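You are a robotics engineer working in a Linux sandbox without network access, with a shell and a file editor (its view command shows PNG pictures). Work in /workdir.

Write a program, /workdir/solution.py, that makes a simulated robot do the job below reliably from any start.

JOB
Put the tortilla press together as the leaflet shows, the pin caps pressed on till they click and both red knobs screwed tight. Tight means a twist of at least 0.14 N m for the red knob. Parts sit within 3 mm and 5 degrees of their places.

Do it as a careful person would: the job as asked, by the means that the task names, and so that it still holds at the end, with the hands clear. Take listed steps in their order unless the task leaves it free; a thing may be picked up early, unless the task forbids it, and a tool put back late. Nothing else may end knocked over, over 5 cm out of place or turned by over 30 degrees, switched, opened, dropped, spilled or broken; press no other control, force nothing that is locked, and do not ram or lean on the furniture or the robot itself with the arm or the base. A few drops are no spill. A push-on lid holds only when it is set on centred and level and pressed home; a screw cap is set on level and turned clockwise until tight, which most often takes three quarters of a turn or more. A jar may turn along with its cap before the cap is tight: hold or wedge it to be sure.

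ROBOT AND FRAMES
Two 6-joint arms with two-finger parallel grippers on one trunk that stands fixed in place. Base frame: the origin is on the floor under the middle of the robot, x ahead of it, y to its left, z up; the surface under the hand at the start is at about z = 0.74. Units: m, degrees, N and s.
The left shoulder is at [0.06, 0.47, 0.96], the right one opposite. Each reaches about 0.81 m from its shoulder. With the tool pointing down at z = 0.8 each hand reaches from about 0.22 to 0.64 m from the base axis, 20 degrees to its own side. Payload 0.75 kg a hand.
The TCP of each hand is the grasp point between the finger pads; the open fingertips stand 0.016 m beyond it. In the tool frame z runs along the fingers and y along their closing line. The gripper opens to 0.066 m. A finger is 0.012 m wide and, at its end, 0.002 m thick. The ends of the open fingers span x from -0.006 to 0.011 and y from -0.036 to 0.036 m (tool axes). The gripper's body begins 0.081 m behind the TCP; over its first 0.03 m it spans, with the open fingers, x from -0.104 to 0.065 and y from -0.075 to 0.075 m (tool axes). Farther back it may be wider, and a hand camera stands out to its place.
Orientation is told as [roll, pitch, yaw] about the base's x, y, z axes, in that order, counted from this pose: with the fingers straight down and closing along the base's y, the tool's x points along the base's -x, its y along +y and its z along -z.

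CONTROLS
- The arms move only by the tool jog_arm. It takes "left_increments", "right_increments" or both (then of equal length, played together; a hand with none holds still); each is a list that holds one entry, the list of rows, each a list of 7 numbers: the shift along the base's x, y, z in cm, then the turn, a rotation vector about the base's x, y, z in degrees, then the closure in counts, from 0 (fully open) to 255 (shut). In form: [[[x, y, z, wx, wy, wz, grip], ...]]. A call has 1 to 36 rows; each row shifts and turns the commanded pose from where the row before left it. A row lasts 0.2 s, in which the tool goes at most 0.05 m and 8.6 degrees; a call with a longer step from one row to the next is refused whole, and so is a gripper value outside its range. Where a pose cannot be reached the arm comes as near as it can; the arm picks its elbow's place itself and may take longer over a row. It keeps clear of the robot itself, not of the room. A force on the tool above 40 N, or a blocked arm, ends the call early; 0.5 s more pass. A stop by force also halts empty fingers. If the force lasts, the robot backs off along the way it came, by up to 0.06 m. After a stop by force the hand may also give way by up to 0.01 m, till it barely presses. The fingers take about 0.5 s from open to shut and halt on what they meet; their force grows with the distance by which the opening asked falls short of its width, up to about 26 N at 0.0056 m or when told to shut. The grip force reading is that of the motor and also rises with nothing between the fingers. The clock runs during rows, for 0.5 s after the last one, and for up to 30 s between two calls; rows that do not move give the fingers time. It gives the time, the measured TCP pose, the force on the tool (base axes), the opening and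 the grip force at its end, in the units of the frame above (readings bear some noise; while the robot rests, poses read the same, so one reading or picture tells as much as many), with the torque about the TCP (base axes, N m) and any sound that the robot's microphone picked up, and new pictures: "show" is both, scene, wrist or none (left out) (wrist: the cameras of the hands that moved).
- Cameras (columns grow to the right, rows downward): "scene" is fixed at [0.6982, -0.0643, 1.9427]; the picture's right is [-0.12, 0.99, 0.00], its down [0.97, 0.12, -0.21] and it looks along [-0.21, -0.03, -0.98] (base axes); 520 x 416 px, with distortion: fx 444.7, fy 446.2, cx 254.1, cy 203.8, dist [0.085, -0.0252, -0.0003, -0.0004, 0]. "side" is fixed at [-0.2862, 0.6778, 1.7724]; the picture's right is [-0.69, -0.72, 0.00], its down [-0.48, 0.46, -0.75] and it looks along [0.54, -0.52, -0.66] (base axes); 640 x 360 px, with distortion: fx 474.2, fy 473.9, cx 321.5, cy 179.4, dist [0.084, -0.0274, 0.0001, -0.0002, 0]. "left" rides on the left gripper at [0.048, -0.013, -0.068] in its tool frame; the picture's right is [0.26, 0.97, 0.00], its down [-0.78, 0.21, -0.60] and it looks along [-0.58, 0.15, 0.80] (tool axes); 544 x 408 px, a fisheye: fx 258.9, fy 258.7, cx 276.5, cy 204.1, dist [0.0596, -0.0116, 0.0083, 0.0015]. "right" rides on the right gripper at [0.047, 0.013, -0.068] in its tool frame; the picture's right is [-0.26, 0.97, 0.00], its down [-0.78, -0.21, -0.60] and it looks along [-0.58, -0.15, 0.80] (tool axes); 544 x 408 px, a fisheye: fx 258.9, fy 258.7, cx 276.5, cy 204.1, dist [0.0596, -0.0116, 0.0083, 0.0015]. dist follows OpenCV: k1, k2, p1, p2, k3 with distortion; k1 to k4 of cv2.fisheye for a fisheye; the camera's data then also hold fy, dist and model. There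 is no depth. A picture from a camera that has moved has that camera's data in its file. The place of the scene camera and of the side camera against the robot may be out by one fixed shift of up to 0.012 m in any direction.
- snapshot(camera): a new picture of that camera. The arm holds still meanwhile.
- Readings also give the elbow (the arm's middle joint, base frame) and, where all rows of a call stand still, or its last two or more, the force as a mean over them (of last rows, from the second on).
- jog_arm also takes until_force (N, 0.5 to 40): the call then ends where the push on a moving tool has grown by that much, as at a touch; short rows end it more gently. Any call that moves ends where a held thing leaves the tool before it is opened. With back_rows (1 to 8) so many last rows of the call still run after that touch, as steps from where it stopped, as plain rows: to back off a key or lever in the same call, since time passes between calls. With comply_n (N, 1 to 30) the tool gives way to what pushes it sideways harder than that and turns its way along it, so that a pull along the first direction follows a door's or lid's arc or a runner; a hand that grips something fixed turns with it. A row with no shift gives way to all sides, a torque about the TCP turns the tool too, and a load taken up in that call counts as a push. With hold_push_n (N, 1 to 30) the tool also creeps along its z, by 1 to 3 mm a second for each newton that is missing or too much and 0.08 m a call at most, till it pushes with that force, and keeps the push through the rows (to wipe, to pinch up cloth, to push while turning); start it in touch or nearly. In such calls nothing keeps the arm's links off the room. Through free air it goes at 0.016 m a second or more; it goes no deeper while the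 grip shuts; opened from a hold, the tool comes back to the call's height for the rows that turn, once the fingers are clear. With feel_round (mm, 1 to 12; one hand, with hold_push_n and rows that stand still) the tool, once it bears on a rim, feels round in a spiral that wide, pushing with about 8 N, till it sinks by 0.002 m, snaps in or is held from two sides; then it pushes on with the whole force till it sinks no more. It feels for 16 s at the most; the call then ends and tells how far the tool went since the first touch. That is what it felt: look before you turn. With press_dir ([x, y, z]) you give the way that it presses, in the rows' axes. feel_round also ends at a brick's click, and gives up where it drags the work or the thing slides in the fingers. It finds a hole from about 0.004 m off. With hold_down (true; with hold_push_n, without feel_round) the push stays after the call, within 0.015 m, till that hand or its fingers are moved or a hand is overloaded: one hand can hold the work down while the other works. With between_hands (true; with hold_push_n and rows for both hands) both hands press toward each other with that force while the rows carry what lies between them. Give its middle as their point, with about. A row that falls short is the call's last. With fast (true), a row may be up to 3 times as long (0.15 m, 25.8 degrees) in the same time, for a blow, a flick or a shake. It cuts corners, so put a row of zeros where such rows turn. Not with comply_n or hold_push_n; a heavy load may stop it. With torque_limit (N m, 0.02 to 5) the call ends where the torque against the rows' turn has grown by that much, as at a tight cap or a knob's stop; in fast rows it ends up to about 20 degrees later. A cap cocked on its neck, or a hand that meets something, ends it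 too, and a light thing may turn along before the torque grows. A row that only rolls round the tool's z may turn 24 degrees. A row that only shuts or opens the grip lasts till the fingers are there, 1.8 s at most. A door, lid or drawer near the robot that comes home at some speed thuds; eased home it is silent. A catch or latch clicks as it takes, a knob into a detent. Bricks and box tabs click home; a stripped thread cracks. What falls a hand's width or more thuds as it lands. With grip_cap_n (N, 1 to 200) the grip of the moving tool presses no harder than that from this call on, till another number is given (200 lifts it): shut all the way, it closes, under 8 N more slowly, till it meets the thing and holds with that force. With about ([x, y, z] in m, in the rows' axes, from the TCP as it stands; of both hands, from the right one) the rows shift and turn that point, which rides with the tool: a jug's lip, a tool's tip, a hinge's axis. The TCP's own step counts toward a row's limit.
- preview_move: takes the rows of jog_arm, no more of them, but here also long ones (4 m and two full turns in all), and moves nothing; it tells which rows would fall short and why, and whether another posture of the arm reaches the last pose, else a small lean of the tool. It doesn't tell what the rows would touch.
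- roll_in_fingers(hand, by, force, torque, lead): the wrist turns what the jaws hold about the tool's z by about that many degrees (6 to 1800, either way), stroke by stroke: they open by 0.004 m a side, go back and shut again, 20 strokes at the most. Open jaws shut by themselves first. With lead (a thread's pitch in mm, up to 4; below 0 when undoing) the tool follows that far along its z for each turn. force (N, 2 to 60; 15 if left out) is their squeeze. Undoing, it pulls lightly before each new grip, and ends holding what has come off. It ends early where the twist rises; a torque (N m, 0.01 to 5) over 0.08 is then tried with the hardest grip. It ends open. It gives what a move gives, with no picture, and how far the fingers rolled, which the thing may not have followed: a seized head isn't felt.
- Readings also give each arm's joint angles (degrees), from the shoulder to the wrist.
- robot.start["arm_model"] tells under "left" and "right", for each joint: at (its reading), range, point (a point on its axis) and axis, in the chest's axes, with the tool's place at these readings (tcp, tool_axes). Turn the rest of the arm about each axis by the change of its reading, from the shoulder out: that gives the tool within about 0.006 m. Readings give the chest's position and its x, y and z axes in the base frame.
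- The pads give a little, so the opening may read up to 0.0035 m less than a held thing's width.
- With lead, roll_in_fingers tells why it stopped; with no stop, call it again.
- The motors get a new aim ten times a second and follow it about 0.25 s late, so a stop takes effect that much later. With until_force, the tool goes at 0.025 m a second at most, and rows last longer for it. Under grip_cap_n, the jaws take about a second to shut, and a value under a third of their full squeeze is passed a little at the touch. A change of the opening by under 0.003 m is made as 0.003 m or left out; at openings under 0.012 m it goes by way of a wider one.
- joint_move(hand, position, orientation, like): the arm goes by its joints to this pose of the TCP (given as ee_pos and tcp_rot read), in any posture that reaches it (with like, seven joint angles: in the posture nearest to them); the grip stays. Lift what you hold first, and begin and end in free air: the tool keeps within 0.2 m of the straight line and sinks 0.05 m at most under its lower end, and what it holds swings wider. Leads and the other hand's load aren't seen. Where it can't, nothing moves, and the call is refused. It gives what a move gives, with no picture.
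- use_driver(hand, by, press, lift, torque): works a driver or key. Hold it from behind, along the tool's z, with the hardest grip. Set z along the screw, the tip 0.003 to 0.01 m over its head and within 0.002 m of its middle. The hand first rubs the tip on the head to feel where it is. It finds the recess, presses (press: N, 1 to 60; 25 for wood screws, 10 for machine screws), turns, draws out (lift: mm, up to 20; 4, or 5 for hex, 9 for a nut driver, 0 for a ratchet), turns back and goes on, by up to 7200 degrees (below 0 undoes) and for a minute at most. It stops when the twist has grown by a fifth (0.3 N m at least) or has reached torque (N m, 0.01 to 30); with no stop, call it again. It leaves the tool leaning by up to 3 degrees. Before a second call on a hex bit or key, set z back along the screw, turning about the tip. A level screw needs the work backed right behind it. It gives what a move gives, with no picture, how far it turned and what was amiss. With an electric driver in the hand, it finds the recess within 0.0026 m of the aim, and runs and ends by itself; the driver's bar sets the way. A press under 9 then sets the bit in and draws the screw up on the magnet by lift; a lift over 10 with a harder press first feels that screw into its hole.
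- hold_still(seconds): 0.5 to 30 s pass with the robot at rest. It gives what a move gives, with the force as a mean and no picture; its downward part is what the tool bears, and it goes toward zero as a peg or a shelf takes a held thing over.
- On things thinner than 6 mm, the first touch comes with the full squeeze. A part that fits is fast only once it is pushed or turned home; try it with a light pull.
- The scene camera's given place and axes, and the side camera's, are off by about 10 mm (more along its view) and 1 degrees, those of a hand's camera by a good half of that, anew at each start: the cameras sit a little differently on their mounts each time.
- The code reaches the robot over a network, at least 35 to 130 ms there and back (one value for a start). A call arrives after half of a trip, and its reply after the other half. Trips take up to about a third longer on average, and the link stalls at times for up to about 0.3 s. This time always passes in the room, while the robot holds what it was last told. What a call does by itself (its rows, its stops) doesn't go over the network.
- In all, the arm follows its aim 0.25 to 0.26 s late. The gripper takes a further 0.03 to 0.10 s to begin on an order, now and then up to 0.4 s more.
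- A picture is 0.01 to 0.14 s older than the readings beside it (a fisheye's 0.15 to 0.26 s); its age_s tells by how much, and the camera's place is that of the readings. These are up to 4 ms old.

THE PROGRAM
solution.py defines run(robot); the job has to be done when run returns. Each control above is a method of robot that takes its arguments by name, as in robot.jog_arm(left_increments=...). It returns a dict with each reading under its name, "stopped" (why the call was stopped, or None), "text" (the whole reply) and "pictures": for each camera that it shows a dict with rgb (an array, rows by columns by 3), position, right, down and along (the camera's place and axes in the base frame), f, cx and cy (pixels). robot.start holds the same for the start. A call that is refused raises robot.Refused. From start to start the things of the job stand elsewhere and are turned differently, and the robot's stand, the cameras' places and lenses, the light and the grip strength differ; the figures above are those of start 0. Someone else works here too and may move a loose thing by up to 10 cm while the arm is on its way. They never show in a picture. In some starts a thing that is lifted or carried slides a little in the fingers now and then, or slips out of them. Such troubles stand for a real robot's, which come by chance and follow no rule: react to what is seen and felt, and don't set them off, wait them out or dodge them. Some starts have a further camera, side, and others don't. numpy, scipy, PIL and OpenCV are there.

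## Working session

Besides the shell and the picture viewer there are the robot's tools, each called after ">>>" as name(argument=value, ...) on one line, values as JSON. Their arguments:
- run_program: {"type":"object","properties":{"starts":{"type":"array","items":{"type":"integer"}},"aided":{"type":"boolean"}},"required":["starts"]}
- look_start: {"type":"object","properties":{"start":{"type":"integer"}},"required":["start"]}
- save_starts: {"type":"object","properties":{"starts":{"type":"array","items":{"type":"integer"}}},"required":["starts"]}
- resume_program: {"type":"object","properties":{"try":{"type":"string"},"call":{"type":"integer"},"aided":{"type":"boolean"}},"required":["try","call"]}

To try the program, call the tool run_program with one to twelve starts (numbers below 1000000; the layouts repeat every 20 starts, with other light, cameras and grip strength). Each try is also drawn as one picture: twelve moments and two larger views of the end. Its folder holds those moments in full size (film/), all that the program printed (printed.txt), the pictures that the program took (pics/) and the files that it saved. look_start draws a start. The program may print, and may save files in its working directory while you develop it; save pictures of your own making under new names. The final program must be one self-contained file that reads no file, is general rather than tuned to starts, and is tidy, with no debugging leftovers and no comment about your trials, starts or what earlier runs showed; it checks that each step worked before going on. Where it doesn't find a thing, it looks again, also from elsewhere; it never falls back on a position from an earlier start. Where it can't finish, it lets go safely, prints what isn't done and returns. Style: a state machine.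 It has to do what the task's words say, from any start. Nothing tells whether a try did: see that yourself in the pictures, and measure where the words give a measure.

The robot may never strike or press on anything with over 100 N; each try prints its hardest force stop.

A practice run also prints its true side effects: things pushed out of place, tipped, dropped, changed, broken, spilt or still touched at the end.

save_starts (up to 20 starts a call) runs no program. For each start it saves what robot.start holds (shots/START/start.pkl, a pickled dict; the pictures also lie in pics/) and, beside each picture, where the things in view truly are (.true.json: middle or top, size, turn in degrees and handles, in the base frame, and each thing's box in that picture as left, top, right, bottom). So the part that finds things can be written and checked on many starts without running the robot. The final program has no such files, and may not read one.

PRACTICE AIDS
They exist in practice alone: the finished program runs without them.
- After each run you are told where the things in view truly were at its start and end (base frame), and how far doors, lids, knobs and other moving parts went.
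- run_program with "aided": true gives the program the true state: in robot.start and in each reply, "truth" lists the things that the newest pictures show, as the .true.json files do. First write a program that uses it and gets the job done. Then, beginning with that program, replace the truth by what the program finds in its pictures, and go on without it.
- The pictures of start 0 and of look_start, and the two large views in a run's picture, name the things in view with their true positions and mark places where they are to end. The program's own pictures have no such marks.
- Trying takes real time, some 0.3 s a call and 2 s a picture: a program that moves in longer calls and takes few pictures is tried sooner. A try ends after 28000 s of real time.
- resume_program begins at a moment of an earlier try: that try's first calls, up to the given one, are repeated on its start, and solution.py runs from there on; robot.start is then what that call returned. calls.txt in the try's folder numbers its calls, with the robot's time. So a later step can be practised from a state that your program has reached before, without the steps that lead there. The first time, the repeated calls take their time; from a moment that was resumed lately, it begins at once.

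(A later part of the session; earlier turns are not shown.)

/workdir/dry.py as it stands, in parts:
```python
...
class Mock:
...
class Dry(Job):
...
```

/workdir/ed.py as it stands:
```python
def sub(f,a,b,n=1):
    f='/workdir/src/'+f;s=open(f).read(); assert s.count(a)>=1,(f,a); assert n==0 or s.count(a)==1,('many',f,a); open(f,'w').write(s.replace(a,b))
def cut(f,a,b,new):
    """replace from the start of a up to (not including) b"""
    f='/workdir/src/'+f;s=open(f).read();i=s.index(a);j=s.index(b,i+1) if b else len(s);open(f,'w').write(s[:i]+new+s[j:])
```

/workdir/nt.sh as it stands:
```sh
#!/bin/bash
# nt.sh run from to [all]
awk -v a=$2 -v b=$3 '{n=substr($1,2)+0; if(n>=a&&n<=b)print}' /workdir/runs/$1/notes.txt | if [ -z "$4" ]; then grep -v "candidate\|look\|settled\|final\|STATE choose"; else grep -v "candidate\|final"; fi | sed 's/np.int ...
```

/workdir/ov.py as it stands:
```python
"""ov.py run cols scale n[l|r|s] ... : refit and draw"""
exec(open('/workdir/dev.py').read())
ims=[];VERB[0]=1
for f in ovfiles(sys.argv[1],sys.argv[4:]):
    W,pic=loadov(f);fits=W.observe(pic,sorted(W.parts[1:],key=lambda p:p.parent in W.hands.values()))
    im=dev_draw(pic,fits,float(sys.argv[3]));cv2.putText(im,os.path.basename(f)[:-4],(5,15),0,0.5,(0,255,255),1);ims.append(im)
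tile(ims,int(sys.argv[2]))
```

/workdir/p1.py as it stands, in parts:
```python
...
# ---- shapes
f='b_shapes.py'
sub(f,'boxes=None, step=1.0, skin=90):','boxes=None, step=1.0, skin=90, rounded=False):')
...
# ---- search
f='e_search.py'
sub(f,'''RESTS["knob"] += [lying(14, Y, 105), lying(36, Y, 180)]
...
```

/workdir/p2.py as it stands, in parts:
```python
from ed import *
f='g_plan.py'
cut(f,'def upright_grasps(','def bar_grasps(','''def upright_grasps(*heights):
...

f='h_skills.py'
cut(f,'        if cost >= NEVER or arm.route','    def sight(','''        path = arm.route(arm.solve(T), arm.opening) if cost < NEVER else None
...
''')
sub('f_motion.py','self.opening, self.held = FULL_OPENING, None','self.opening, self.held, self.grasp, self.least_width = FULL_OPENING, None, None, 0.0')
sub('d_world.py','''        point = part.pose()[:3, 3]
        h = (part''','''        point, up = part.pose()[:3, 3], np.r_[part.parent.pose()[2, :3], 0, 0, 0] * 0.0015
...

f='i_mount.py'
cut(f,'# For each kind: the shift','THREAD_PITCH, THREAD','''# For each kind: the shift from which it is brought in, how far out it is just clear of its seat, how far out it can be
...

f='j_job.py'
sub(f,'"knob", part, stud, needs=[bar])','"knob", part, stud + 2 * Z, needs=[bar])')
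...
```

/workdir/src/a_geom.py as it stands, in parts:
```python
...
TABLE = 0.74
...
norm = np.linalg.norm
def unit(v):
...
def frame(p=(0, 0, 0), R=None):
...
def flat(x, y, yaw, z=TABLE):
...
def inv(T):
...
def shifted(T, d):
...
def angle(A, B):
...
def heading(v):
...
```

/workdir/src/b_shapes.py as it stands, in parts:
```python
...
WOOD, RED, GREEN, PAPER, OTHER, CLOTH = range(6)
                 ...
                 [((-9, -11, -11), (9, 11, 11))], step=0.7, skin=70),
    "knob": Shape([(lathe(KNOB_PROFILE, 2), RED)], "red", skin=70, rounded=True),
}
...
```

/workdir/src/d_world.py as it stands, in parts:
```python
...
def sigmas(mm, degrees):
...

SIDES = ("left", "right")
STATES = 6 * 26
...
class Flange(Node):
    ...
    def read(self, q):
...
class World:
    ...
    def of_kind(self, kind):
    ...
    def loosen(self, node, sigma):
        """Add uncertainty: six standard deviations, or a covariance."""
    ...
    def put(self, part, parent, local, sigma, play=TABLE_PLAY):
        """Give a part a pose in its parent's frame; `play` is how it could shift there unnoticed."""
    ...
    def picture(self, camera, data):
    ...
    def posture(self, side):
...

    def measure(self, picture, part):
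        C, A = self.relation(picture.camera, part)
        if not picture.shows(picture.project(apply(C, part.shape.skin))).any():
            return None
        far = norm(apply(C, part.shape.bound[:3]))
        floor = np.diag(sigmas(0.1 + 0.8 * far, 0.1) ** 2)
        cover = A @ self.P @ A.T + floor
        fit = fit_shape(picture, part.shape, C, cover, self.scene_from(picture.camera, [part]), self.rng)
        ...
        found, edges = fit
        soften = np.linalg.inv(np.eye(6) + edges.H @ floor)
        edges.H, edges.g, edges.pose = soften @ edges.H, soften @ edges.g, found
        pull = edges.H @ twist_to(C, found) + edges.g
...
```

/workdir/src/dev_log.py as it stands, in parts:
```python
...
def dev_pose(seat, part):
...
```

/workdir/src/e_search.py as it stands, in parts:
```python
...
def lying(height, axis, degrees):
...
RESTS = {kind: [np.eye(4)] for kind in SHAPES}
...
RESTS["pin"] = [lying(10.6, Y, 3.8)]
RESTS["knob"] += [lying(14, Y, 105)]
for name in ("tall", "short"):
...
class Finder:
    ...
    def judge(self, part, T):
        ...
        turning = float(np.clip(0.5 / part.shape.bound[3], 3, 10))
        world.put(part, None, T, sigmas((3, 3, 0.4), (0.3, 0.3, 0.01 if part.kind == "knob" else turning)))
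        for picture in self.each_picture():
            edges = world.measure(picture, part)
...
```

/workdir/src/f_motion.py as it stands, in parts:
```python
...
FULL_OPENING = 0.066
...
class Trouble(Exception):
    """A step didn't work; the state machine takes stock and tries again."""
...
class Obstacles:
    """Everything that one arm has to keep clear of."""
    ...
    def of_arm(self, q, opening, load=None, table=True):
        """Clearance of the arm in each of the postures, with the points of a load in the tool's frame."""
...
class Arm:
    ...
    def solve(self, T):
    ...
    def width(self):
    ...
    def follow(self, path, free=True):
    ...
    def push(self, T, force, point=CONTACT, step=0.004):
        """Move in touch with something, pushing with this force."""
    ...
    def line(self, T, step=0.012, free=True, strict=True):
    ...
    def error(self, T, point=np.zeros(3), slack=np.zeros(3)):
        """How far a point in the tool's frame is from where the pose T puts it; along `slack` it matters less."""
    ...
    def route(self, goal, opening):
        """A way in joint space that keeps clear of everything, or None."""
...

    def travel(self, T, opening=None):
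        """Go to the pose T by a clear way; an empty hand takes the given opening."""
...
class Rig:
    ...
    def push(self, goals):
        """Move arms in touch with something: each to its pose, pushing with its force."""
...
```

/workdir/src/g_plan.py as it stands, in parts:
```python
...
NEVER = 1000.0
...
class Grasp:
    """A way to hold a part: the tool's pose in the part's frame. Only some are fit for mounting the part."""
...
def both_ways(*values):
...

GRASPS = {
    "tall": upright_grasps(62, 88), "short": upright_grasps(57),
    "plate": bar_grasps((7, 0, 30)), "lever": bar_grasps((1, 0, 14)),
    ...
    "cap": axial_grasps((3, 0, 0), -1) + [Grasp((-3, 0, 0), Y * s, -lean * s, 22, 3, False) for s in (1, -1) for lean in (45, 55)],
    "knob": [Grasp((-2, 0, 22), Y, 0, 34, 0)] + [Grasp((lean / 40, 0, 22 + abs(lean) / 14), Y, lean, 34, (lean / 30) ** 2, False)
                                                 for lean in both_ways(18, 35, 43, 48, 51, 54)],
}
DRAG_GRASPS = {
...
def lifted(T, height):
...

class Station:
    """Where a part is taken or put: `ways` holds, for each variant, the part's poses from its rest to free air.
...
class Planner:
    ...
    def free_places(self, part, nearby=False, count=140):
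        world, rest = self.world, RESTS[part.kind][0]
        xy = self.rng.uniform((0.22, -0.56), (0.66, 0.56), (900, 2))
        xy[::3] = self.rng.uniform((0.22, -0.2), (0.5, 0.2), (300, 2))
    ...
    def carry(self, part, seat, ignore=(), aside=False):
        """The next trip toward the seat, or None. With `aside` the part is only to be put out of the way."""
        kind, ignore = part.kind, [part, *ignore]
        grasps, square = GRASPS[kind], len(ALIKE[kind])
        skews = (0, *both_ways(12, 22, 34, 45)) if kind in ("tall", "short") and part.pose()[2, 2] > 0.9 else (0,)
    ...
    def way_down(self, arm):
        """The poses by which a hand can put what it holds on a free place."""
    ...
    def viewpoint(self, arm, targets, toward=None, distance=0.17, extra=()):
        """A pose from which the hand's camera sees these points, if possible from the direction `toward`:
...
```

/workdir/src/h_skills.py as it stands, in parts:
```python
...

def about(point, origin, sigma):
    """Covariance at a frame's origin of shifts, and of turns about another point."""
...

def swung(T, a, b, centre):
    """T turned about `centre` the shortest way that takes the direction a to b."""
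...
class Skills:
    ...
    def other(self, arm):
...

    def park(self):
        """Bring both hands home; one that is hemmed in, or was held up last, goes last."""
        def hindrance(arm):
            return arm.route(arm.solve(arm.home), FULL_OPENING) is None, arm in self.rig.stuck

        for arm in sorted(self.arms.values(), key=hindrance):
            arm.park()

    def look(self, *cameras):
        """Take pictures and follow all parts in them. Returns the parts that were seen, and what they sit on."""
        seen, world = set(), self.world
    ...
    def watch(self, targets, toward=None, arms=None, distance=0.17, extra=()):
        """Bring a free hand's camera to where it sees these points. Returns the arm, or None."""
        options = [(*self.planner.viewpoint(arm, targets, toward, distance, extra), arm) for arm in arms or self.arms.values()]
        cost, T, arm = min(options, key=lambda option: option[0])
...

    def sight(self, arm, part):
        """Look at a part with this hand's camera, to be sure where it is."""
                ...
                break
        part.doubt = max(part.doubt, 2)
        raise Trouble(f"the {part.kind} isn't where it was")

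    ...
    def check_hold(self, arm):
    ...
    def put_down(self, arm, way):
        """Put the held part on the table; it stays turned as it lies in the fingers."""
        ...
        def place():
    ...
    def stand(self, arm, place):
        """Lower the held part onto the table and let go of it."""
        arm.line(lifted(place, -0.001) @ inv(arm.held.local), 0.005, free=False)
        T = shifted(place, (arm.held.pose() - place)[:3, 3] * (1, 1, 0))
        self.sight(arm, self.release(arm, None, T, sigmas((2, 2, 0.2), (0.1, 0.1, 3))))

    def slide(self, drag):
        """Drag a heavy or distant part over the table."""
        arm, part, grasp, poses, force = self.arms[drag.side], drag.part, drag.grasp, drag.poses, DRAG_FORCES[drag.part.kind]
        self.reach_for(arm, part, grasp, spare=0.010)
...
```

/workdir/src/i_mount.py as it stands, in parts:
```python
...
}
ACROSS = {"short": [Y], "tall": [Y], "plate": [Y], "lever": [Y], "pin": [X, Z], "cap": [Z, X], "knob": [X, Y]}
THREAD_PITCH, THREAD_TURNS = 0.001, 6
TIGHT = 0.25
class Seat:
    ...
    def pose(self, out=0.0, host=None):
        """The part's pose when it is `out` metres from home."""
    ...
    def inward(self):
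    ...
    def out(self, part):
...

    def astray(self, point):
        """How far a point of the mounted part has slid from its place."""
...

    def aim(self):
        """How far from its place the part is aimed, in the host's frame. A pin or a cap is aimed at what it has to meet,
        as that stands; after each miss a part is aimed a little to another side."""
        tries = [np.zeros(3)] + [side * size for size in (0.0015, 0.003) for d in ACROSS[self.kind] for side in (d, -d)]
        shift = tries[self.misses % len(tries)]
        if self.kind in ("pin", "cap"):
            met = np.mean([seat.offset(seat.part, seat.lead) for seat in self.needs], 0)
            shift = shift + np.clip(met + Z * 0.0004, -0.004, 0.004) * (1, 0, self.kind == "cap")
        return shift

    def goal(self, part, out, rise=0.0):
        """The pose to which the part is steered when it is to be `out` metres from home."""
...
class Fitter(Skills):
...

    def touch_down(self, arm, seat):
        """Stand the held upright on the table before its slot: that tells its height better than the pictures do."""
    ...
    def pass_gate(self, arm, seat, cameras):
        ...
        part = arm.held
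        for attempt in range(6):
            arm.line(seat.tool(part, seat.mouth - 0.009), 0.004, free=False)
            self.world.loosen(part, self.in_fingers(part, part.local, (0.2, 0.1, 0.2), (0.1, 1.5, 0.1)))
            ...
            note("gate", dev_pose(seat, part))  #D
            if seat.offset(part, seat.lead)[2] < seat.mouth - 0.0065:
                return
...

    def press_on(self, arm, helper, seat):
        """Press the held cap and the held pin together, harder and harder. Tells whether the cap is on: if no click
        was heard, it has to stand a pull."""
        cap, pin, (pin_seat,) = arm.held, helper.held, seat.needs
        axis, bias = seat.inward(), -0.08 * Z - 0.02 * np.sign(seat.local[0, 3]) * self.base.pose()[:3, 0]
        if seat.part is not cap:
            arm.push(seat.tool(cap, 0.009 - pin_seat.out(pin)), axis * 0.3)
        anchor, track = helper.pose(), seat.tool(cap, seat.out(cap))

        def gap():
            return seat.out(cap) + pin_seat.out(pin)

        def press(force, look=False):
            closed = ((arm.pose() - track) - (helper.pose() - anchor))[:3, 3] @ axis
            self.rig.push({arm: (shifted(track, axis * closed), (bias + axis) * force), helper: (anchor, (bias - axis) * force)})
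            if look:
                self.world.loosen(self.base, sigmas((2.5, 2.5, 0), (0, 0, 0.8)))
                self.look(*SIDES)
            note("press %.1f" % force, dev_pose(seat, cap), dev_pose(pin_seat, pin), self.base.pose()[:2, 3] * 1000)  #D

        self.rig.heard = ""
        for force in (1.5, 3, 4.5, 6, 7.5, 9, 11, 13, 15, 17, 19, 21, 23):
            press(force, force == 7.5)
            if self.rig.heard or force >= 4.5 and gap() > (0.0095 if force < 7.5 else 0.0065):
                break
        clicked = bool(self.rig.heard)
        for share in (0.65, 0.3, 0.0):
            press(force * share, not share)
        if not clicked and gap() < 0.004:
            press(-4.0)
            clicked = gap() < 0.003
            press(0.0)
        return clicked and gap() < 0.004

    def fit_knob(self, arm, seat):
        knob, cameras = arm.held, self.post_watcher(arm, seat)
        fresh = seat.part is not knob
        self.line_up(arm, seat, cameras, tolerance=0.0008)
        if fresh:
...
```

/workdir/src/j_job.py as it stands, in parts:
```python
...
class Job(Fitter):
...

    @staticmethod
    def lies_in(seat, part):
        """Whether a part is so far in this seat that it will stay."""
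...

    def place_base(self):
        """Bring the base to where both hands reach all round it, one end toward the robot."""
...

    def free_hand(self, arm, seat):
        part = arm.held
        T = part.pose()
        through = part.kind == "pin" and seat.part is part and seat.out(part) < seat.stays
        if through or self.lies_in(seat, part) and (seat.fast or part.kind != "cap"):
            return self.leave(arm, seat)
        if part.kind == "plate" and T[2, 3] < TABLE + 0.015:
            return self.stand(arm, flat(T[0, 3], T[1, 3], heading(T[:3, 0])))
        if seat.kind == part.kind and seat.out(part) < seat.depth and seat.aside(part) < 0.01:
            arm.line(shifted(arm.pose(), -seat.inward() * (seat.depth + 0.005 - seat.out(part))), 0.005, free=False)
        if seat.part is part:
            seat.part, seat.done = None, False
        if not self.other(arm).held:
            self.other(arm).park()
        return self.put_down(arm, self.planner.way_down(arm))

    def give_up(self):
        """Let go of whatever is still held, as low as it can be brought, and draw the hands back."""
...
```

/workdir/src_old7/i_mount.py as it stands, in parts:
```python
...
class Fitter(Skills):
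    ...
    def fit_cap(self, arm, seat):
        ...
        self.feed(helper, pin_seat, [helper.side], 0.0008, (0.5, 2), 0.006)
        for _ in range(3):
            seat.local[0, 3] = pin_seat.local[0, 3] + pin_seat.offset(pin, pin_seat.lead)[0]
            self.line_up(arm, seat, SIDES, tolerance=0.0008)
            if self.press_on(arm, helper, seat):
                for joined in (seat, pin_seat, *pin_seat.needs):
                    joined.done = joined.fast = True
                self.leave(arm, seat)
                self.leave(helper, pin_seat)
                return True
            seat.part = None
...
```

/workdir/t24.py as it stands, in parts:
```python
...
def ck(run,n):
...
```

```bash
cd /workdir; cat > t40.py <<'E'
import re,sys,glob,numpy as np
np.set_printoptions(precision=1,suppress=True)
for run in sys.argv[1:]:
  for d in sorted(glob.glob('/workdir/runs/%s*'%run)):
    rows=[];c=0
    for l in open(d+'/notes.txt'):
        m=re.match(r'\[(\d+) \d+\] press (\S+) (.*)',l)
        if m:
            v=[np.array(x.split(),float) for x in re.findall(r'\[([^\]]*)\]',m[3])]
            if m[2]=='1.5' :rows.append([int(m[1]),[]])
            rows[-1][1].append((float(m[2]),v[0],v[3],v[1],v[4],v[6]))
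    for n,r in rows:
        k=int(np.argmax([x[0] for x in r]))
        if r[k][0]<9:continue
        c+=1
        print(d[-2:],'plate' if c==1 else 'lever','F%.0f'%r[k][0],'cap',r[0][1][[0,2]],r[4][1][[0,2]],r[k-1][1][[0,2]],'pin',r[0][2],r[4][2],r[k-1][2],'end',r[-1][1],r[-1][2],'base',r[-1][5]-r[0][5])
E
python3 t40.py 025 | cut -c1-220; W=200 ./nt.sh 025_start42 640 700 | cut -c1-180| head -50
```

```text
41 plate F11 cap [0.8 1.1] [1.4 0.5] [ 0.2 -0.3] pin [-0.5 -0.3  0.6] [ 0.1 -0.8  2.1] [-0.6 -2.4  1.4] end [ 1.1 -1.1  0. ] [ 0.3 -1.8  0.9] base [-0.5 -1.3]
41 lever F17 cap [-1.   2.4] [-0.1  2. ] [-0.8  1.6] pin [-0.9  0.3  4. ] [-0.3 -0.5  5. ] [-1.1 -0.6  5.4] end [-0.2 -1.2  0. ] [ 0.  -1.6  4.2] base [-0.3 -1.9]
42 plate F13 cap [1.3 1. ] [0.8 0.8] [0.8 1.1] pin [ 0.7 -1.1  0.8] [-0.  -2.4  1.5] [ 0.  -2.8  1.5] end [ 1.2 -1.7  0.3] [ 0.8 -2.6  0.4] base [ 0.5 -0.3]
42 lever F15 cap [-0.7  3.1] [-2.6  1.8] [-1.8  1.4] pin [-2.6 -0.   2.7] [-3.7 -0.8  2.4] [-3.6 -1.7  2.3] end [-0.7 -1.1  1. ] [-1.6 -1.1  1.4] base [-0.7 -0.7]
43 plate F13 cap [0.7 1.1] [0.3 0.6] [0.5 1.1] pin [-0.3 -1.   0. ] [ 0.2 -0.9  0.9] [ 0.4 -0.2  1.6] end [ 0.7 -0.9 -0.6] [ 0.8 -0.6  0.3] base [ 0.9 -0.1]
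43 lever F13 cap [-0.5  1.2] [-0.5  0.2] [-2.1 -0.3] pin [-1.9  0.8  0.5] [-0.5 -0.3  1.9] [-1.9 -1.5  2.3] end [-0.1  0.7  0.1] [-0.1 -0.2  0.6] base [ 0.1 -1.2]
46 plate F21 cap [0.3 2.1] [-1.7  0.6] [-4.9  2.9] pin [ 1.2 -1.2  1.6] [-0.7 -1.8  3.3] [-4.1 -0.1  5.9] end [-5.9  2.1  3.4] [-5.1 -0.2  6.1] base [ 1.  -1.1]
47 plate F13 cap [-0.5  1. ] [0.5 0.5] [0.1 1.1] pin [-0.2 -0.1  0.1] [-0.4 -0.6  1.2] [-0.9 -0.5  1.6] end [0.4 0.2 0.8] [ 0.3 -0.6  0.6] base [ 0.2 -0.7]
47 lever F13 cap [-1.   1.1] [-1.9  0.8] [-1.6  0.8] pin [-2.   0.6  0.6] [-1.9 -2.4  1.4] [-1.6 -2.   1.7] end [-1.  -2.2 -0.4] [-0.3 -2.9  0.3] base [ 0.4 -1.1]
50 plate F13 cap [-0.3  0.7] [-0.5  0.3] [-0.4 -0. ] pin [ 0.  -0.8  0.3] [-0.2 -1.4  1.3] [ 0.2 -2.4  1.1] end [-0.5 -1.4  0.2] [ 0.3 -1.3  0.5] base [0.4 0.3]
50 lever F17 cap [-2.8 -0.2] [-1.5  0.1] [-2.1  0.6] pin [-1.4 -2.9  2. ] [-1.5 -2.6  1.8] [-1.7 -2.6  1.8] end [-1.  -1.7  0.3] [-1.  -1.8  1.2] base [-0.4  0.4]
54 plate F13 cap [1.  1.5] [1.4 1.3] [1.7 0.7] pin [ 0.3  0.5 -0. ] [-0.   0.   1.3] [ 0.3 -1.   1.4] end [ 1.5 -0.8  0.8] [ 0.6 -1.1 -0.9] base [-0.4 -0.2]
54 lever F15 cap [-0.3  1.1] [-2.3  0.6] [-2.5  0.8] pin [-1.4 -0.   1. ] [-3.4 -1.7  0.4] [-3.5 -1.8  1.3] end [-1.4 -2.2 -0.4] [-2.2 -1.2  0.1] base [-0.   0.1]
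55 plate F13 cap [0.1 0.8] [-0.1  0.4] [0.2 0.8] pin [ 0.4 -0.3  0.8] [ 0.1 -1.1  0.8] [ 0.9 -1.2  1.4] end [ 0.5 -1.3 -0.6] [ 0.5 -1.5  0.3] base [ 0.6 -0.2]
55 lever F15 cap [-0.3  1.8] [-0.2  1.2] [-1.2  1.4] pin [-0.4  0.4 -0.1] [ 0.5 -1.7  1.3] [ 0.  -1.5  1.2] end [-0.1  0.2  1. ] [ 0.8 -1.   0.5] base [-0.3 -1.4]
57 plate F13 cap [0.4 1.7] [0.1 1.3] [0.2 1.9] pin [-0.5  0.2  0.7] [ 0.  -1.   1.1] [-0.1  0.2  1.9] end [ 0.7 -2.4  1.4] [ 1.1 -2.7 -0.5] base [0.1 0.2]
57 lever F15 cap [0.9 0.6] [0.2 1. ] [ 0.6 -0.3] pin [-0.4  1.4 -0.2] [-0.9  1.   0.6] [-0.8  1.8  1.3] end [ 1.  -2.  -0.2] [ 0.8 -1.9 -0.3] base [-0.4 -0.2]
58 plate F15 cap [0.3 0.7] [0.  0.7] [0.5 1. ] pin [ 0.  -0.3  1.3] [-0.3 -1.7  1.1] [ 0.3 -1.4  1.3] end [ 0.2 -1.4 -0.5] [ 0.5 -1.5  0.3] base [-0.2 -0. ]
58 lever F15 cap [-3.2  1.2] [-1.1  0.2] [-4.3  0.4] pin [-2.1 -2.4  2. ] [-0.5 -1.1  1.9] [-2.6 -3.3  1.4] end [-1.6 -1.7 -0.9] [-0.6 -2.9  0.7] base [-0.3 -0.3]
[642 1045] align lever 1 1.1 [-0.391 -0.579 0.196 -0.111 0.249 -0.073] []
[645 1048] gate at [-0.1 2.6 28.4] rot [0.1 1.8 -0. ] lead [0.4 2.6 32.4]
[647 1051] align lever 0 5.5 [-0.971 5.197 -3.198 0.147 0.203 -0.052] []
[653 1056] align lever 1 1.1 [0.829 -0.326 -0.011 0.006 -0.071 -0.116] []
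[656 1059] gate at [-0.1 -4.1 27.4] rot [0. 2.5 -0.1] lead [0.7 -3.8 32.9]
[658 1061] align lever 0 3.2 [-0.387 -3.318 -2.292 0.116 0.183 0.258] []
[663 1065] align lever 1 1.4 [0.127 0.451 -0.821 -0.105 0.124 0.29 ] []
[664 1066] TROUBLE <run_path>.Trouble: the lever doesn't go between its uprights ['run', 'fit', 'fit_bar', 'pass_gate']
[664 1066] == STATE recover
[668 1081] align lever 0 24.4 [0.135 1.351 -17.327 -9.552 0.757 -0.08 ] []
[670 1083] shifted pin left 0.47 1.8 -> 0.91 1.2 [-1.043 1.615 2.235 -0.408 4.189 -2.885]
[670 1083] align lever 1 0.9 [-0.086 0.065 -0.554 -0.282 0.036 -0.32 ] []
[675 1090] == STATE take_stock
[677 1095] == STATE plan
[677 1095] carry lever cost 0.9 direct 0.9 ((0), (4)) []
[677 1095] == STATE take
[685 1107] gripped lever 29.5 force 30.1
[687 1115] == STATE fit
[687 1115] watch right 19.3
[689 1121] align lever 0 15.0 [2.29 -0.678 -14.59 -0.313 0.131 0.057] []
[691 1123] shifted pin right 0.46 0.3 -> 0.75 0.7 [-0.19 -1.064 -2.625 -0.242 -2.096 0.752]
[691 1123] align lever 1 3.2 [-1.508 -1.16 2.232 -0.172 0.224 -0.092] []
[693 1125] align lever 0 6.5 [-0.48 1.286 -17.235 0.196 0.078 0.113] []
[696 1128] align lever 1 0.3 [-0.147 0.165 0.537 -0.025 0.003 -0.068] []
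[698 1130] gate at [-1.1 0.1 27.9] rot [0.2 1.9 0.3] lead [-0.6 -0.5 32.1]
[700 1133] align lever 0 1.8 [-1.35 -0.493 -2.306 -0.094 -0.026 -0.061] []
```

```bash
cd /workdir; export OMP_NUM_THREADS=1; W=200 ./nt.sh 025_start42 600 642 | cut -c1-150| grep -v "align\|STATE"; W=200 ./nt.sh 025_start42 700 722 | cut -c1-150| grep -v "align\|STATE"; for r in runs/025_start*; do echo ${r: -2} $(grep "gate at" $r/notes.txt | sed 's/.*lead//' | tr -d '\n' | cut -c1-200); done; python3 ov.py 025_start42 2 1.1 617 619 696 698
```

```text
[611 1014] gate at [-0.3 -0.5 27.1] rot [0.3 2.5 0.1] lead [0.4 -0.9 32.5]
[613 1017] shifted pin right 0.52 0.3 -> 0.72 1.1 [-0.817 -0.013 -0.283 -0.726 -5.446 1.315]
[621 1024] gate at [-0.7 0.4 28.2] rot [0.1 0.5 0.1] lead [-0.6 0.2 29.2]
[628 1031] gate at [-1. 3.1 29.2] rot [0.4 1.4 0.2] lead [-0.6 2.5 32.2]
[635 1039] gate at [-1.7 -0.2 29.1] rot [0.4 1.7 0.2] lead [-1.3 -0.8 32.7]
[707 1139] gate at [-0.9 -0.3 27.4] rot [0.2 0.1 0.2] lead [-0.8 -0.9 27.6]
[709 1142] lower at [0.7 0.7 15.6] rot [0.1 0.1 -0.1] lead [0.7 1. 15.8]
[715 1147] down at [0.3 -0.2 -0.1] rot [-0.1 0. 0.2] lead [0.3 -0.6 -0.1]
[719 1153] left lever at [0.2 0.1 -0.2] rot [-0. -0. 0.2] lead [0.2 -0.2 -0.2]
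[720 1154] left lever at [0.4 0.1 -0.2] rot [-0. -0. 0.2] lead [0.4 -0.3 -0.2]
41 [ 0.3 0.5 25.2] [ 0.1 0.8 27.9]
42 [ 0.3 1.1 25.6] [ 0.4 -0.9 32.5] [-0.6 0.2 29.2] [-0.6 2.5 32.2] [-1.3 -0.8 32.7] [ 0.4 2.6 32.4] [ 0.7 -3.8 32.9] [-0.6 -0.5 32.1] [-0.8 -0.9 27.6]
43 [-0.7 -0.8 32.2] [-0.4 -0.6 32. ] [ 0.3 0.8 29.5] [ 1.1 1.1 27.5] [-0.5 -0.4 26.8]
46 [ 0.4 1.9 32.4] [-0.5 -1.7 31.8] [-0.1 1. 26.9]
47 [-0.2 -0.8 32.2] [-0.4 -1. 32.4] [ 0.3 1.2 26.3] [ 0.9 -0.2 24.3]
50 [ 0.3 1.7 25.7] [ 1.1 -0.7 32.3] [ 0.7 1.3 32.1] [ 1.2 0.8 20.2]
54 [ 0.5 0.6 25.8] [-1. -0.7 26. ]
55 [ 0.8 0.4 26.4] [ 0.2 -1. 27. ]
57 [ 0.9 -0.1 25.6] [ 0.5 0.7 28.1]
58 [-0.9 -0.8 31.7] [-0.3 -0.1 28.3] [-0.4 0.4 26.5]
```

View /workdir/v/a.png

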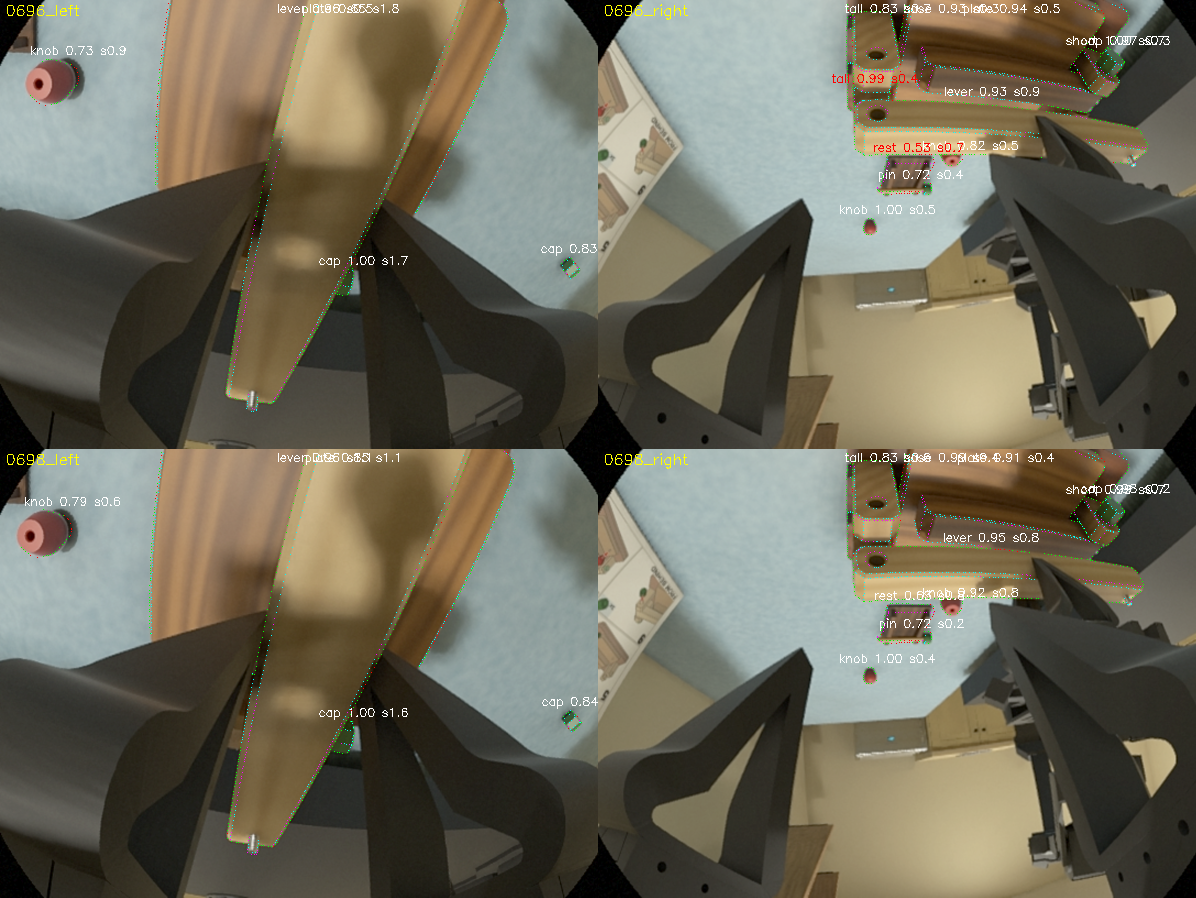

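```bash
cd /workdir; export OMP_NUM_THREADS=1; W=220 ./nt.sh 025_start54 252 272 all | cut -c1-200| grep -v "STATE"; python3 ov.py 025_start54 4 0.55 255 256 257 258; cat > t35.py <<'E'
exec(open('/workdir/t24.py').read())
J=ck('025_start43',456);W=J.world
for s in J.seats:s.misses=0
for side in SIDES:
    a=J.arms[side];q=a.posture()[None]
    print(side,who(side,q,a.width()),who(side,q,FULL_OPENING),'other',Obstacles(W,side).of_arm(q,FULL_OPENING),np.degrees(q),a.pose()[:3,3],a.width())
    print([a.route(a.solve(a.home),op) is not None for op in (FULL_OPENING,a.width())])
E
python3 t35.py | cut -c1-250
```

```text
[255 428] watch left 1014.0
[256 429] look right lever:0.59/17/0.7 rest:0.78/12/2.4 pin:0.88/45/1.7 pin:0.80/54/0.8 knob:1.00/34/0.5 plate:0.91/163/0.6
[256 429] align plate 0 15.5 [3.541 -0.021 -14.258 -0.902 -0.571 -0.507] ['base']
[257 430] settled right 0 2.7
[258 431] look right lever:0.67/12/0.9 pin:0.91/48/0.6 pin:0.82/56/0.5 knob:1.00/36/0.4 plate:0.92/164/0.3 !rest:0.47/57/1.2
[258 431] align plate 1 2.5 [0.76 -0.745 1.742 -0.046 -0.371 0.176] ['base']
[258 431] TROUBLE <run_path>.Trouble: can't make out the base ['run', 'fit', 'fit_bar', 'line_up', 'align']
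[260 439] look right plate:0.93/158/0.5
[260 439] align plate 0 19.6 [-3.245 0.284 -18.329 0.295 0.914 0.075] []
[261 441] settled right 0 0.9
[262 442] look right plate:0.95/156/0.2
[262 442] align plate 1 1.0 [0.522 0.352 0.103 0.11 -0.103 0.273] []
[267 448] look right plate:0.89/141/1.0 cap:0.73/11/1.7
[269 455] look scene !tall:0.46/13/0.6
[269 455] carry plate cost 3.6 direct 3.6 ((1), (7)) []
[271 462] look right plate:0.85/145/1.5 cap:0.65/16/1.0
left {'all': 29.2} {'all': 29.2} other [0.01] [[ -55.2    14.68  131.51 -120.3    24.02  -38.77]] [0.25 0.07 0.86] 0.0377
[True, True]
right {} {} other [0.03] [[70.14 20.92 93.47  1.33 44.07 37.27]] [0.23 0.01 0.91] 0.0658
[True, True]
```

View /workdir/v/a.png

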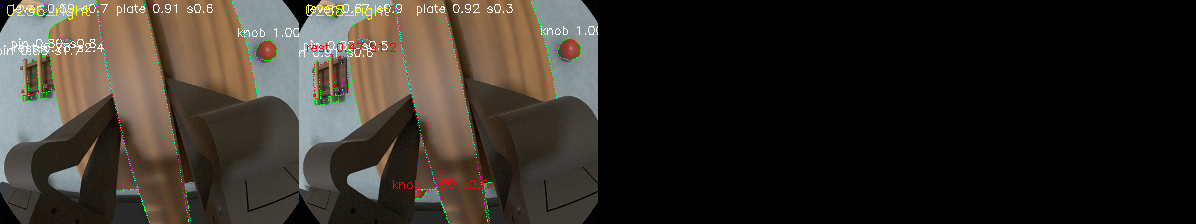

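```bash
cd /workdir; export OMP_NUM_THREADS=1; cat > /tmp/e3.py <<'E'
exec(open('/workdir/ed.py').read())
# parking
cut('h_skills.py','    def park(self):','    def look(self','''    def park(self):
        """Bring both hands home; one that is hemmed in, or was held up last, waits for the other."""
        turns = sorted(self.arms.values(), key=lambda arm: arm in self.rig.stuck)
        for arm in turns * 2:
            if arm.error(arm.home) > 0.03:
                arm.try_travel(arm.home, FULL_OPENING)
        for arm in turns:
            arm.park()

''')
cut('f_motion.py','    def travel(self, T','    def park(self)','''    def try_travel(self, T, opening=None):
        """Go to the pose T by a clear way, and tell whether there is one. An empty hand takes the given opening."""
        opening = self.opening if opening is None or self.held else opening
        path = self.route(self.solve(T), max(self.width(), opening))
        if path is not None:
            self.opening = opening
            self.follow(path)
        return path is not None

    def travel(self, T, opening=None):
        if not any(self.try_travel(T, opening) for _ in range(2)):
            raise Trouble(f"no clear way for the {self.side} hand")

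''')
cut('h_skills.py','        options = [(*self.planner.viewpoint','    def sight(self','''        for _ in range(3):
            options = [(*self.planner.viewpoint(arm, targets, toward, distance, extra), arm) for arm in arms or self.arms.values()]
            cost, T, arm = min(options, key=lambda option: option[0])
            note("watch", arm.side, "%.1f" % cost)  #D
            if cost < NEVER and arm.try_travel(T):
                return arm
        return None

''')
sub('h_skills.py','''        part.doubt = max(part.doubt, 2)
''','''        part.doubt, part.known = max(part.doubt, 2), part.parent is not None or part is self.base
''')
# putting down
sub('h_skills.py','''        arm.line(lifted(place, -0.001) @ inv(arm.held.local), 0.005, free=False)
        T = shifted''','''        arm.line(lifted(place, -0.001) @ inv(arm.held.local), 0.005, free=False)
        if arm.held.pose()[2, 3] > place[2, 3] + 0.003:
            arm.push(place @ inv(arm.held.local), -Z * 2)
        if arm.held.pose()[2, 3] > place[2, 3] + 0.006:
            arm.line(lifted(arm.pose(), 0.03), free=False)
            raise Trouble(f"the {arm.held.kind} doesn't get down to the table")
        T = shifted''')
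# the tilt of a round knob doesn't show from along its axis
sub('d_world.py','''        floor = np.diag(sigmas(0.1 + 0.8 * far, 0.1) ** 2)
''','''        end_on = (unit(C[:3, 3]) @ C[:3, 2]) ** 4 * (part.kind == "knob")
        floor = np.diag(sigmas(0.1 + 0.8 * far, 0.1) ** 2)
''')
sub('d_world.py','''        soften = np.linalg.inv(np.eye(6) + edges.H @ floor)
''','''        soften = np.linalg.inv(np.eye(6) + edges.H @ (floor + end_on * about(C[:3, 2] * 0.022, 0, sigmas(0, 12))))
''')
s=open('/workdir/src/h_skills.py').read();i=s.index('def about(');j=s.index('def swung(');ab=s[i:j]
sub('h_skills.py',ab,'')
sub('d_world.py','SIDES = ("left", "right")',ab+'SIDES = ("left", "right")')
sub('d_world.py','''    def measure(self, picture, part):
''','''    def measure(self, picture, part):
        """Fit a part in a picture. Seen end on, a knob is a ball whose outline tells nothing of its tilt."""
''')
# knob on its side or on its head
sub('e_search.py','RESTS["knob"] += [lying(14, Y, 105)]','RESTS["knob"] += [lying(9.5, Y, 71), lying(36, Y, 180)]')
sub('b_shapes.py','"red", skin=70, rounded=True)','"red", [(np.zeros(3), -Z, 3.5, RED)], skin=70, rounded=True)')
sub('g_plan.py','''    "knob": [Grasp((-2, 0, 22), Y, 0, 34, 0)] + [Grasp((lean / 40, 0, 22 + abs(lean) / 14), Y, lean, 34, (lean / 30) ** 2, False)
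                                                 for lean in both_ways(18, 35, 43, 48, 51, 54)],
''','''    "knob": knob_grasps(),
''')
sub('g_plan.py','''GRASPS = {
    "tall"''','''def knob_grasps():
    """The last ones are for a knob that stands on its head."""
    return ([Grasp((-2, 0, 22), Y, 0, 34, 0)]
            + [Grasp((lean / 40, 0, 22 + abs(lean) / 14), Y, lean, 34, (lean / 22) ** 2, False) for lean in both_ways(18, 35, 43, 48, 51)]
            + [Grasp((0, 0, 20), Y, lean, 34, 3, False) for lean in both_ways(135, 140)])


GRASPS = {
    "tall"''')
# caps and bars
cut('i_mount.py','    def aim(self):','    def goal(self, part','''    def aim(self):
        """How far from its place the part is aimed, in the host's frame. A pin or a cap is aimed at what it has to meet,
        as that stands; after each miss a part is aimed a little to another side."""
        bias, *across = (np.array(v) / 1000 for v in AIMS[self.kind])
        tries = [np.zeros(3)] + [side * size for size in (1, -1, 2, -2) for side in across]
        met = np.mean([seat.offset(seat.part, seat.lead)[0] for seat in self.needs]) if self.kind in ("pin", "cap") else 0.0
        return bias + tries[self.misses % len(tries)] + X * np.clip(met, -0.004, 0.004)

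''')
cut('i_mount.py','ACROSS = {','THREAD_PITCH, THREAD_TURNS =','''# For each kind: how far from its place it is aimed, and the steps by which the aim is varied (mm).
AIMS = {
    "short": ((0, 0, 0),), "tall": ((0, 0, 0),), "plate": ((0, 0.4, 0), Y * 0.8), "lever": ((0, 0.4, 0), Y * 0.8),
    "pin": ((0, 0, 0), X, Z), "cap": ((0, 0, 0.7), Z, X), "knob": ((0, 0, 0), X, Y),
}
''')
sub('i_mount.py','if seat.offset(part, seat.lead)[2] < seat.mouth - 0.0065:','if seat.offset(part, seat.lead)[2] < seat.mouth - 0.005:')
sub('i_mount.py','''        for attempt in range(6):
            arm.line(seat.tool(part, seat.mouth - 0.009)''','''        for attempt in range(7):
            arm.line(seat.tool(part, seat.mouth - 0.009)''')
cut('i_mount.py','    def press_on(self, arm','    def fit_knob(self','''    def press_on(self, arm, helper, seat):
        """Press the held cap and the held pin together, harder and harder; a cap that bears on the pin's tip is rubbed
        over it till it slips on. Tells whether the cap is on: if no click was heard, it has to stand a pull."""
        cap, pin, (pin_seat,), along = arm.held, helper.held, seat.needs, self.base.pose()[:3, 0]
        axis, bias = seat.inward(), -0.08 * Z - 0.02 * np.sign(seat.local[0, 3]) * along
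        if seat.part is not cap:
            arm.push(seat.tool(cap, 0.009 - pin_seat.out(pin)), axis * 0.3)
        anchor, track = helper.pose(), seat.tool(cap, seat.out(cap))

        def gap():
            return seat.out(cap) + pin_seat.out(pin)

        def press(force, look=False, rub=0.0):
            closed = ((arm.pose() - track) - (helper.pose() - anchor))[:3, 3] @ axis
            self.rig.push({arm: (shifted(track, axis * closed), (bias + axis) * force + rub), helper: (anchor, (bias - axis) * force)})
            if look:
                self.world.loosen(self.base, sigmas((2.5, 2.5, 0), (0, 0, 0.8)))
                self.look(*SIDES)
            note("press %.1f" % force, dev_pose(seat, cap), dev_pose(pin_seat, pin), self.base.pose()[:2, 3] * 1000, rub)  #D

        self.rig.heard = ""
        rubs = [side * size for size in (1.2, 2.2) for side in (-Z, Z, along, -along)]
        for force in (1.5, 3, 4.5, 6, 7.5, 9, 11, 13, 15, 17, 19, 21, 23):
            press(force, force == 7.5)
            while force == 4.5 and gap() > 0.0075 and rubs:
                press(force, rub=rubs.pop(0))
            if self.rig.heard or force >= 4.5 and gap() > (0.0095 if force < 7.5 else 0.0065):
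                break
        clicked = bool(self.rig.heard)
        for share in (0.65, 0.3, 0.0):
            press(force * share, not share)
        if not clicked and gap() < 0.004:
            press(-4.0)
            clicked = gap() < 0.003
            press(0.0)
        return clicked and gap() < 0.004

''')
cut('j_job.py','    def free_hand(self','    def give_up(self','''    def free_hand(self, arm, seat):
        part = arm.held
        T = part.pose()
        if self.lies_in(seat, part) or part.kind == "pin" and seat.part is part and seat.out(part) < seat.stays:
            return self.leave(arm, seat)
        if part.kind == "plate" and T[2, 3] < TABLE + 0.015:
            return self.stand(arm, flat(T[0, 3], T[1, 3], heading(T[:3, 0])))
        if seat.kind == part.kind and seat.out(part) < seat.depth and seat.aside(part) < 0.01:
            if not self.draw_out(arm, seat):
                return self.leave(arm, seat)
        if seat.part is part:
            seat.part, seat.done = None, False
        if not self.other(arm).held:
            self.other(arm).park()
        return self.put_down(arm, self.planner.way_down(arm))

''')
sub('i_mount.py','''    def touch_down(self, arm, seat):''','''    def draw_out(self, arm, seat):
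        """Draw the held part back out of its seat. Tells whether it came free, rather than taking the base along."""
        while seat.out(arm.held) < seat.depth:
            before, way = seat.out(arm.held), -seat.inward() * 0.015
            arm.line(shifted(arm.pose(), way), 0.005, free=False)
            self.world.loosen(self.base, np.outer(*[np.r_[way * (1, 1, 0), 0, 0, 0] / 3] * 2) + np.diag(sigmas((1, 1, 0), (0, 0, 1)) ** 2))
            self.look(arm.side, "scene")
            if seat.out(arm.held) < before + 0.004:
                return not self.lies_in(seat, arm.held)
        return True

    def touch_down(self, arm, seat):''')
E
python3 /tmp/e3.py; grep -n "lies_in" src/*.py
```

```text
src/i_mount.py:159:                return not self.lies_in(seat, arm.held)
src/j_job.py:118:            if part.parent is None and self.base_ready and not seat.part and self.lies_in(seat, part):
src/j_job.py:124:    def lies_in(seat, part):
src/j_job.py:273:        if self.lies_in(seat, part) or part.kind == "pin" and seat.part is part and seat.out(part) < seat.stays:
```

```bash
cd /workdir; export OMP_NUM_THREADS=1; cat > /tmp/e4.py <<'E'
exec(open('/workdir/ed.py').read())
cut('j_job.py','    @staticmethod\n    def lies_in','    def place_base','')
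sub('i_mount.py','''    def astray(self, point):''','''    def holds(self, part):
        """Whether a part is so far in this seat that it will stay."""
        return (self.kind == part.kind and -0.008 < self.out(part) < self.stays and self.aside(part) < 0.005
                and angle(self.home(part), part.pose()) < 15)

    def astray(self, point):''')
sub('i_mount.py','self.lies_in(seat, arm.held)','seat.holds(arm.held)')
sub('j_job.py','if self.lies_in(seat, part) or part.kind','if seat.holds(part) or part.kind')
sub('j_job.py','''            if part.parent is None and self.base_ready and not seat.part and self.lies_in(seat, part):
                seat.part = part
''','''            if part.kind == seat.kind == "cap" and norm(seat.offset(part)) < 0.01:
                part.local = frame(part.pose()[:3, 3], seat.pose()[:3, :3])
            if part.parent is None and self.base_ready and not seat.part and seat.holds(part):
                seat.part = part
''')
sub('j_job.py','if part.kind == seat.kind == "cap" and norm','if part.kind == seat.kind == "cap" and part.parent is None and norm')
cut('i_mount.py','''        self.rig.heard = ""
        rubs''','    def fit_knob(self','''        def stands_pull():
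            press(-4.0)
            held = gap() < 0.003
            press(0.0)
            return held

        if seat.part is cap and stands_pull():
            return True
        self.rig.heard, rubs = "", [side * size for size in (1.2, 2.2) for side in (-Z, Z, along, -along)]
        try:
            for force in (1.5, 3, 4.5, 6, 7.5, 9, 11, 13, 15, 17, 19, 21, 23):
                press(force, force == 7.5)
                while force == 4.5 and gap() > 0.0075 and rubs:
                    press(force, rub=rubs.pop(0))
                if self.rig.heard or force >= 4.5 and gap() > (0.0095 if force < 7.5 else 0.0065):
                    break
        except Trouble:
            force = 0.0
            self.check_hold(arm)
            self.check_hold(helper)
        clicked = bool(self.rig.heard)
        for share in (0.65, 0.3, 0.0):
            press(force * share, not share)
        return gap() < 0.004 and (clicked or stands_pull())

''')
sub('g_plan.py','''        world, rest = self.world, RESTS[part.kind][0]
''','''        world, rest = self.world, RESTS[part.kind][on_its_head(part)]
''')
sub('g_plan.py','''        kind, ignore = part.kind, [part, *ignore]
''','''        kind, ignore, aside = part.kind, [part, *ignore], aside or on_its_head(part)
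''')
sub('g_plan.py','''class Station:''','''def on_its_head(part):
    """A knob that stands like this has to be laid on its side before it can be stood up."""
    return bool(part.kind == "knob" and part.pose()[2, 2] < -0.6)


class Station:''')
sub('e_search.py','''        world.put(part, None, T, sigmas((3, 3, 0.4), (0.3, 0.3, 0.01 if part.kind == "knob" else turning)))
''','''        if part.kind == "knob" and abs(T[2, 2]) < 0.9:
            world.put(part, None, T, *[about(T[:3, 2] * 0.02, 0, sigmas((3, 3, 1), 10))] * 2)
        else:
            world.put(part, None, T, sigmas((3, 3, 0.4), (0.3, 0.3, 0.01 if part.kind == "knob" else turning)))
''')
E
python3 /tmp/e4.py; cat > t41.py <<'E'
exec(open('/workdir/dry.py').read().split("if __name__")[0])
for n,rest in [(2,2),(3,2),(5,1),(7,2),(11,1)]:
    R=Mock(n%20);J=Dry(R);J.n=n%20;J.trace=[]
    J.survey()
    k=J.world.of_kind('knob')[0];k.local=k.local@RESTS['knob'][rest]
    J.run('take_stock')
    print(n,' '.join(x for x in J.trace if 'knob' in x or x in('regri','searc','recov','check','surve')),flush=True)
E
python3 t41.py 2>&1 | grep -v "^Setback" | uniq | cut -c1-200 | head -30
```

```text
   TROUBLE short upright Trouble: no hand can get the knob ['run', 'place_base', 'start_drag', 'set_aside', 'start_moving']
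Not done: short upright, short upright, tall upright, tall upright, plate, plate's pin, plate's cap, lever, lever's pin, lever's cap, plate's knob, lever's knob.
2 (knob l*) recov recov recov recov recov surve recov recov recov
   TROUBLE lever's knob Trouble: no hand can get the knob ['run', 'plan', 'start_moving']
Not done: lever's knob.
3 (knob l*) (knob l) recov recov recov recov recov recov recov recov recov
The press is put together.
5 (knob r*) (knob r*) (knob l) (knob r*) (knob r) check
   TROUBLE plate's knob Trouble: there is no room to turn the plate's knob ['run', 'fit', 'fit_knob', 'screw', 'stroke']
   TROUBLE lever's knob Trouble: no hand can get the knob ['run', 'plan', 'start_moving']
Not done: lever's knob.
7 (knob l) recov regri recov recov recov recov recov recov recov recov recov
The press is put together.
11 (knob l) (knob r*) (knob r) check
```

```bash
cd /workdir; export OMP_NUM_THREADS=1; python3 - <<'E'
exec(open('/workdir/ed.py').read())
sub('e_search.py','[lying(9.5, Y, 71), lying(36, Y, 180)]','[lying(18.5, Y, 95), lying(9.5, Y, 71), lying(36, Y, 180)]')
sub('g_plan.py','both_ways(135, 140)','both_ways(132, 138, 144)')
E
sed -i 's/\[(2,2),(3,2),(5,1),(7,2),(11,1)\]/[(2,3),(3,3),(5,2),(7,3),(11,2),(12,3)]/' t41.py; python3 t41.py 2>&1 | grep -v "^Setback" | uniq | cut -c1-200 | head -30; cat resume.txt | tail -3
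```

```text
   TROUBLE lever's knob Trouble: no hand can get the knob ['run', 'plan', 'start_moving']
Not done: lever's knob.
2 (knob l*) (knob r*) (knob l) recov recov recov recov recov recov recov recov recov
   TROUBLE lever's knob Trouble: no hand can get the knob ['run', 'plan', 'start_moving']
Not done: lever's knob.
3 (knob l*) (knob l) (knob r*) recov recov recov recov recov surve recov recov recov
The press is put together.
5 (knob r*) (knob r*) (knob l) (knob r*) (knob r) check
The press is put together.
7 (knob l) (knob r*) (knob r*) (knob r) check
The press is put together.
11 (knob l) (knob r*) (knob r) check
   TROUBLE lever's knob Trouble: no hand can get the knob ['run', 'plan', 'start_moving']
Not done: lever's knob.
12 (knob l) (knob r*) recov recov recov recov recov surve recov recov recov
018_start16 364
018_start16 458
021_start16 589
```

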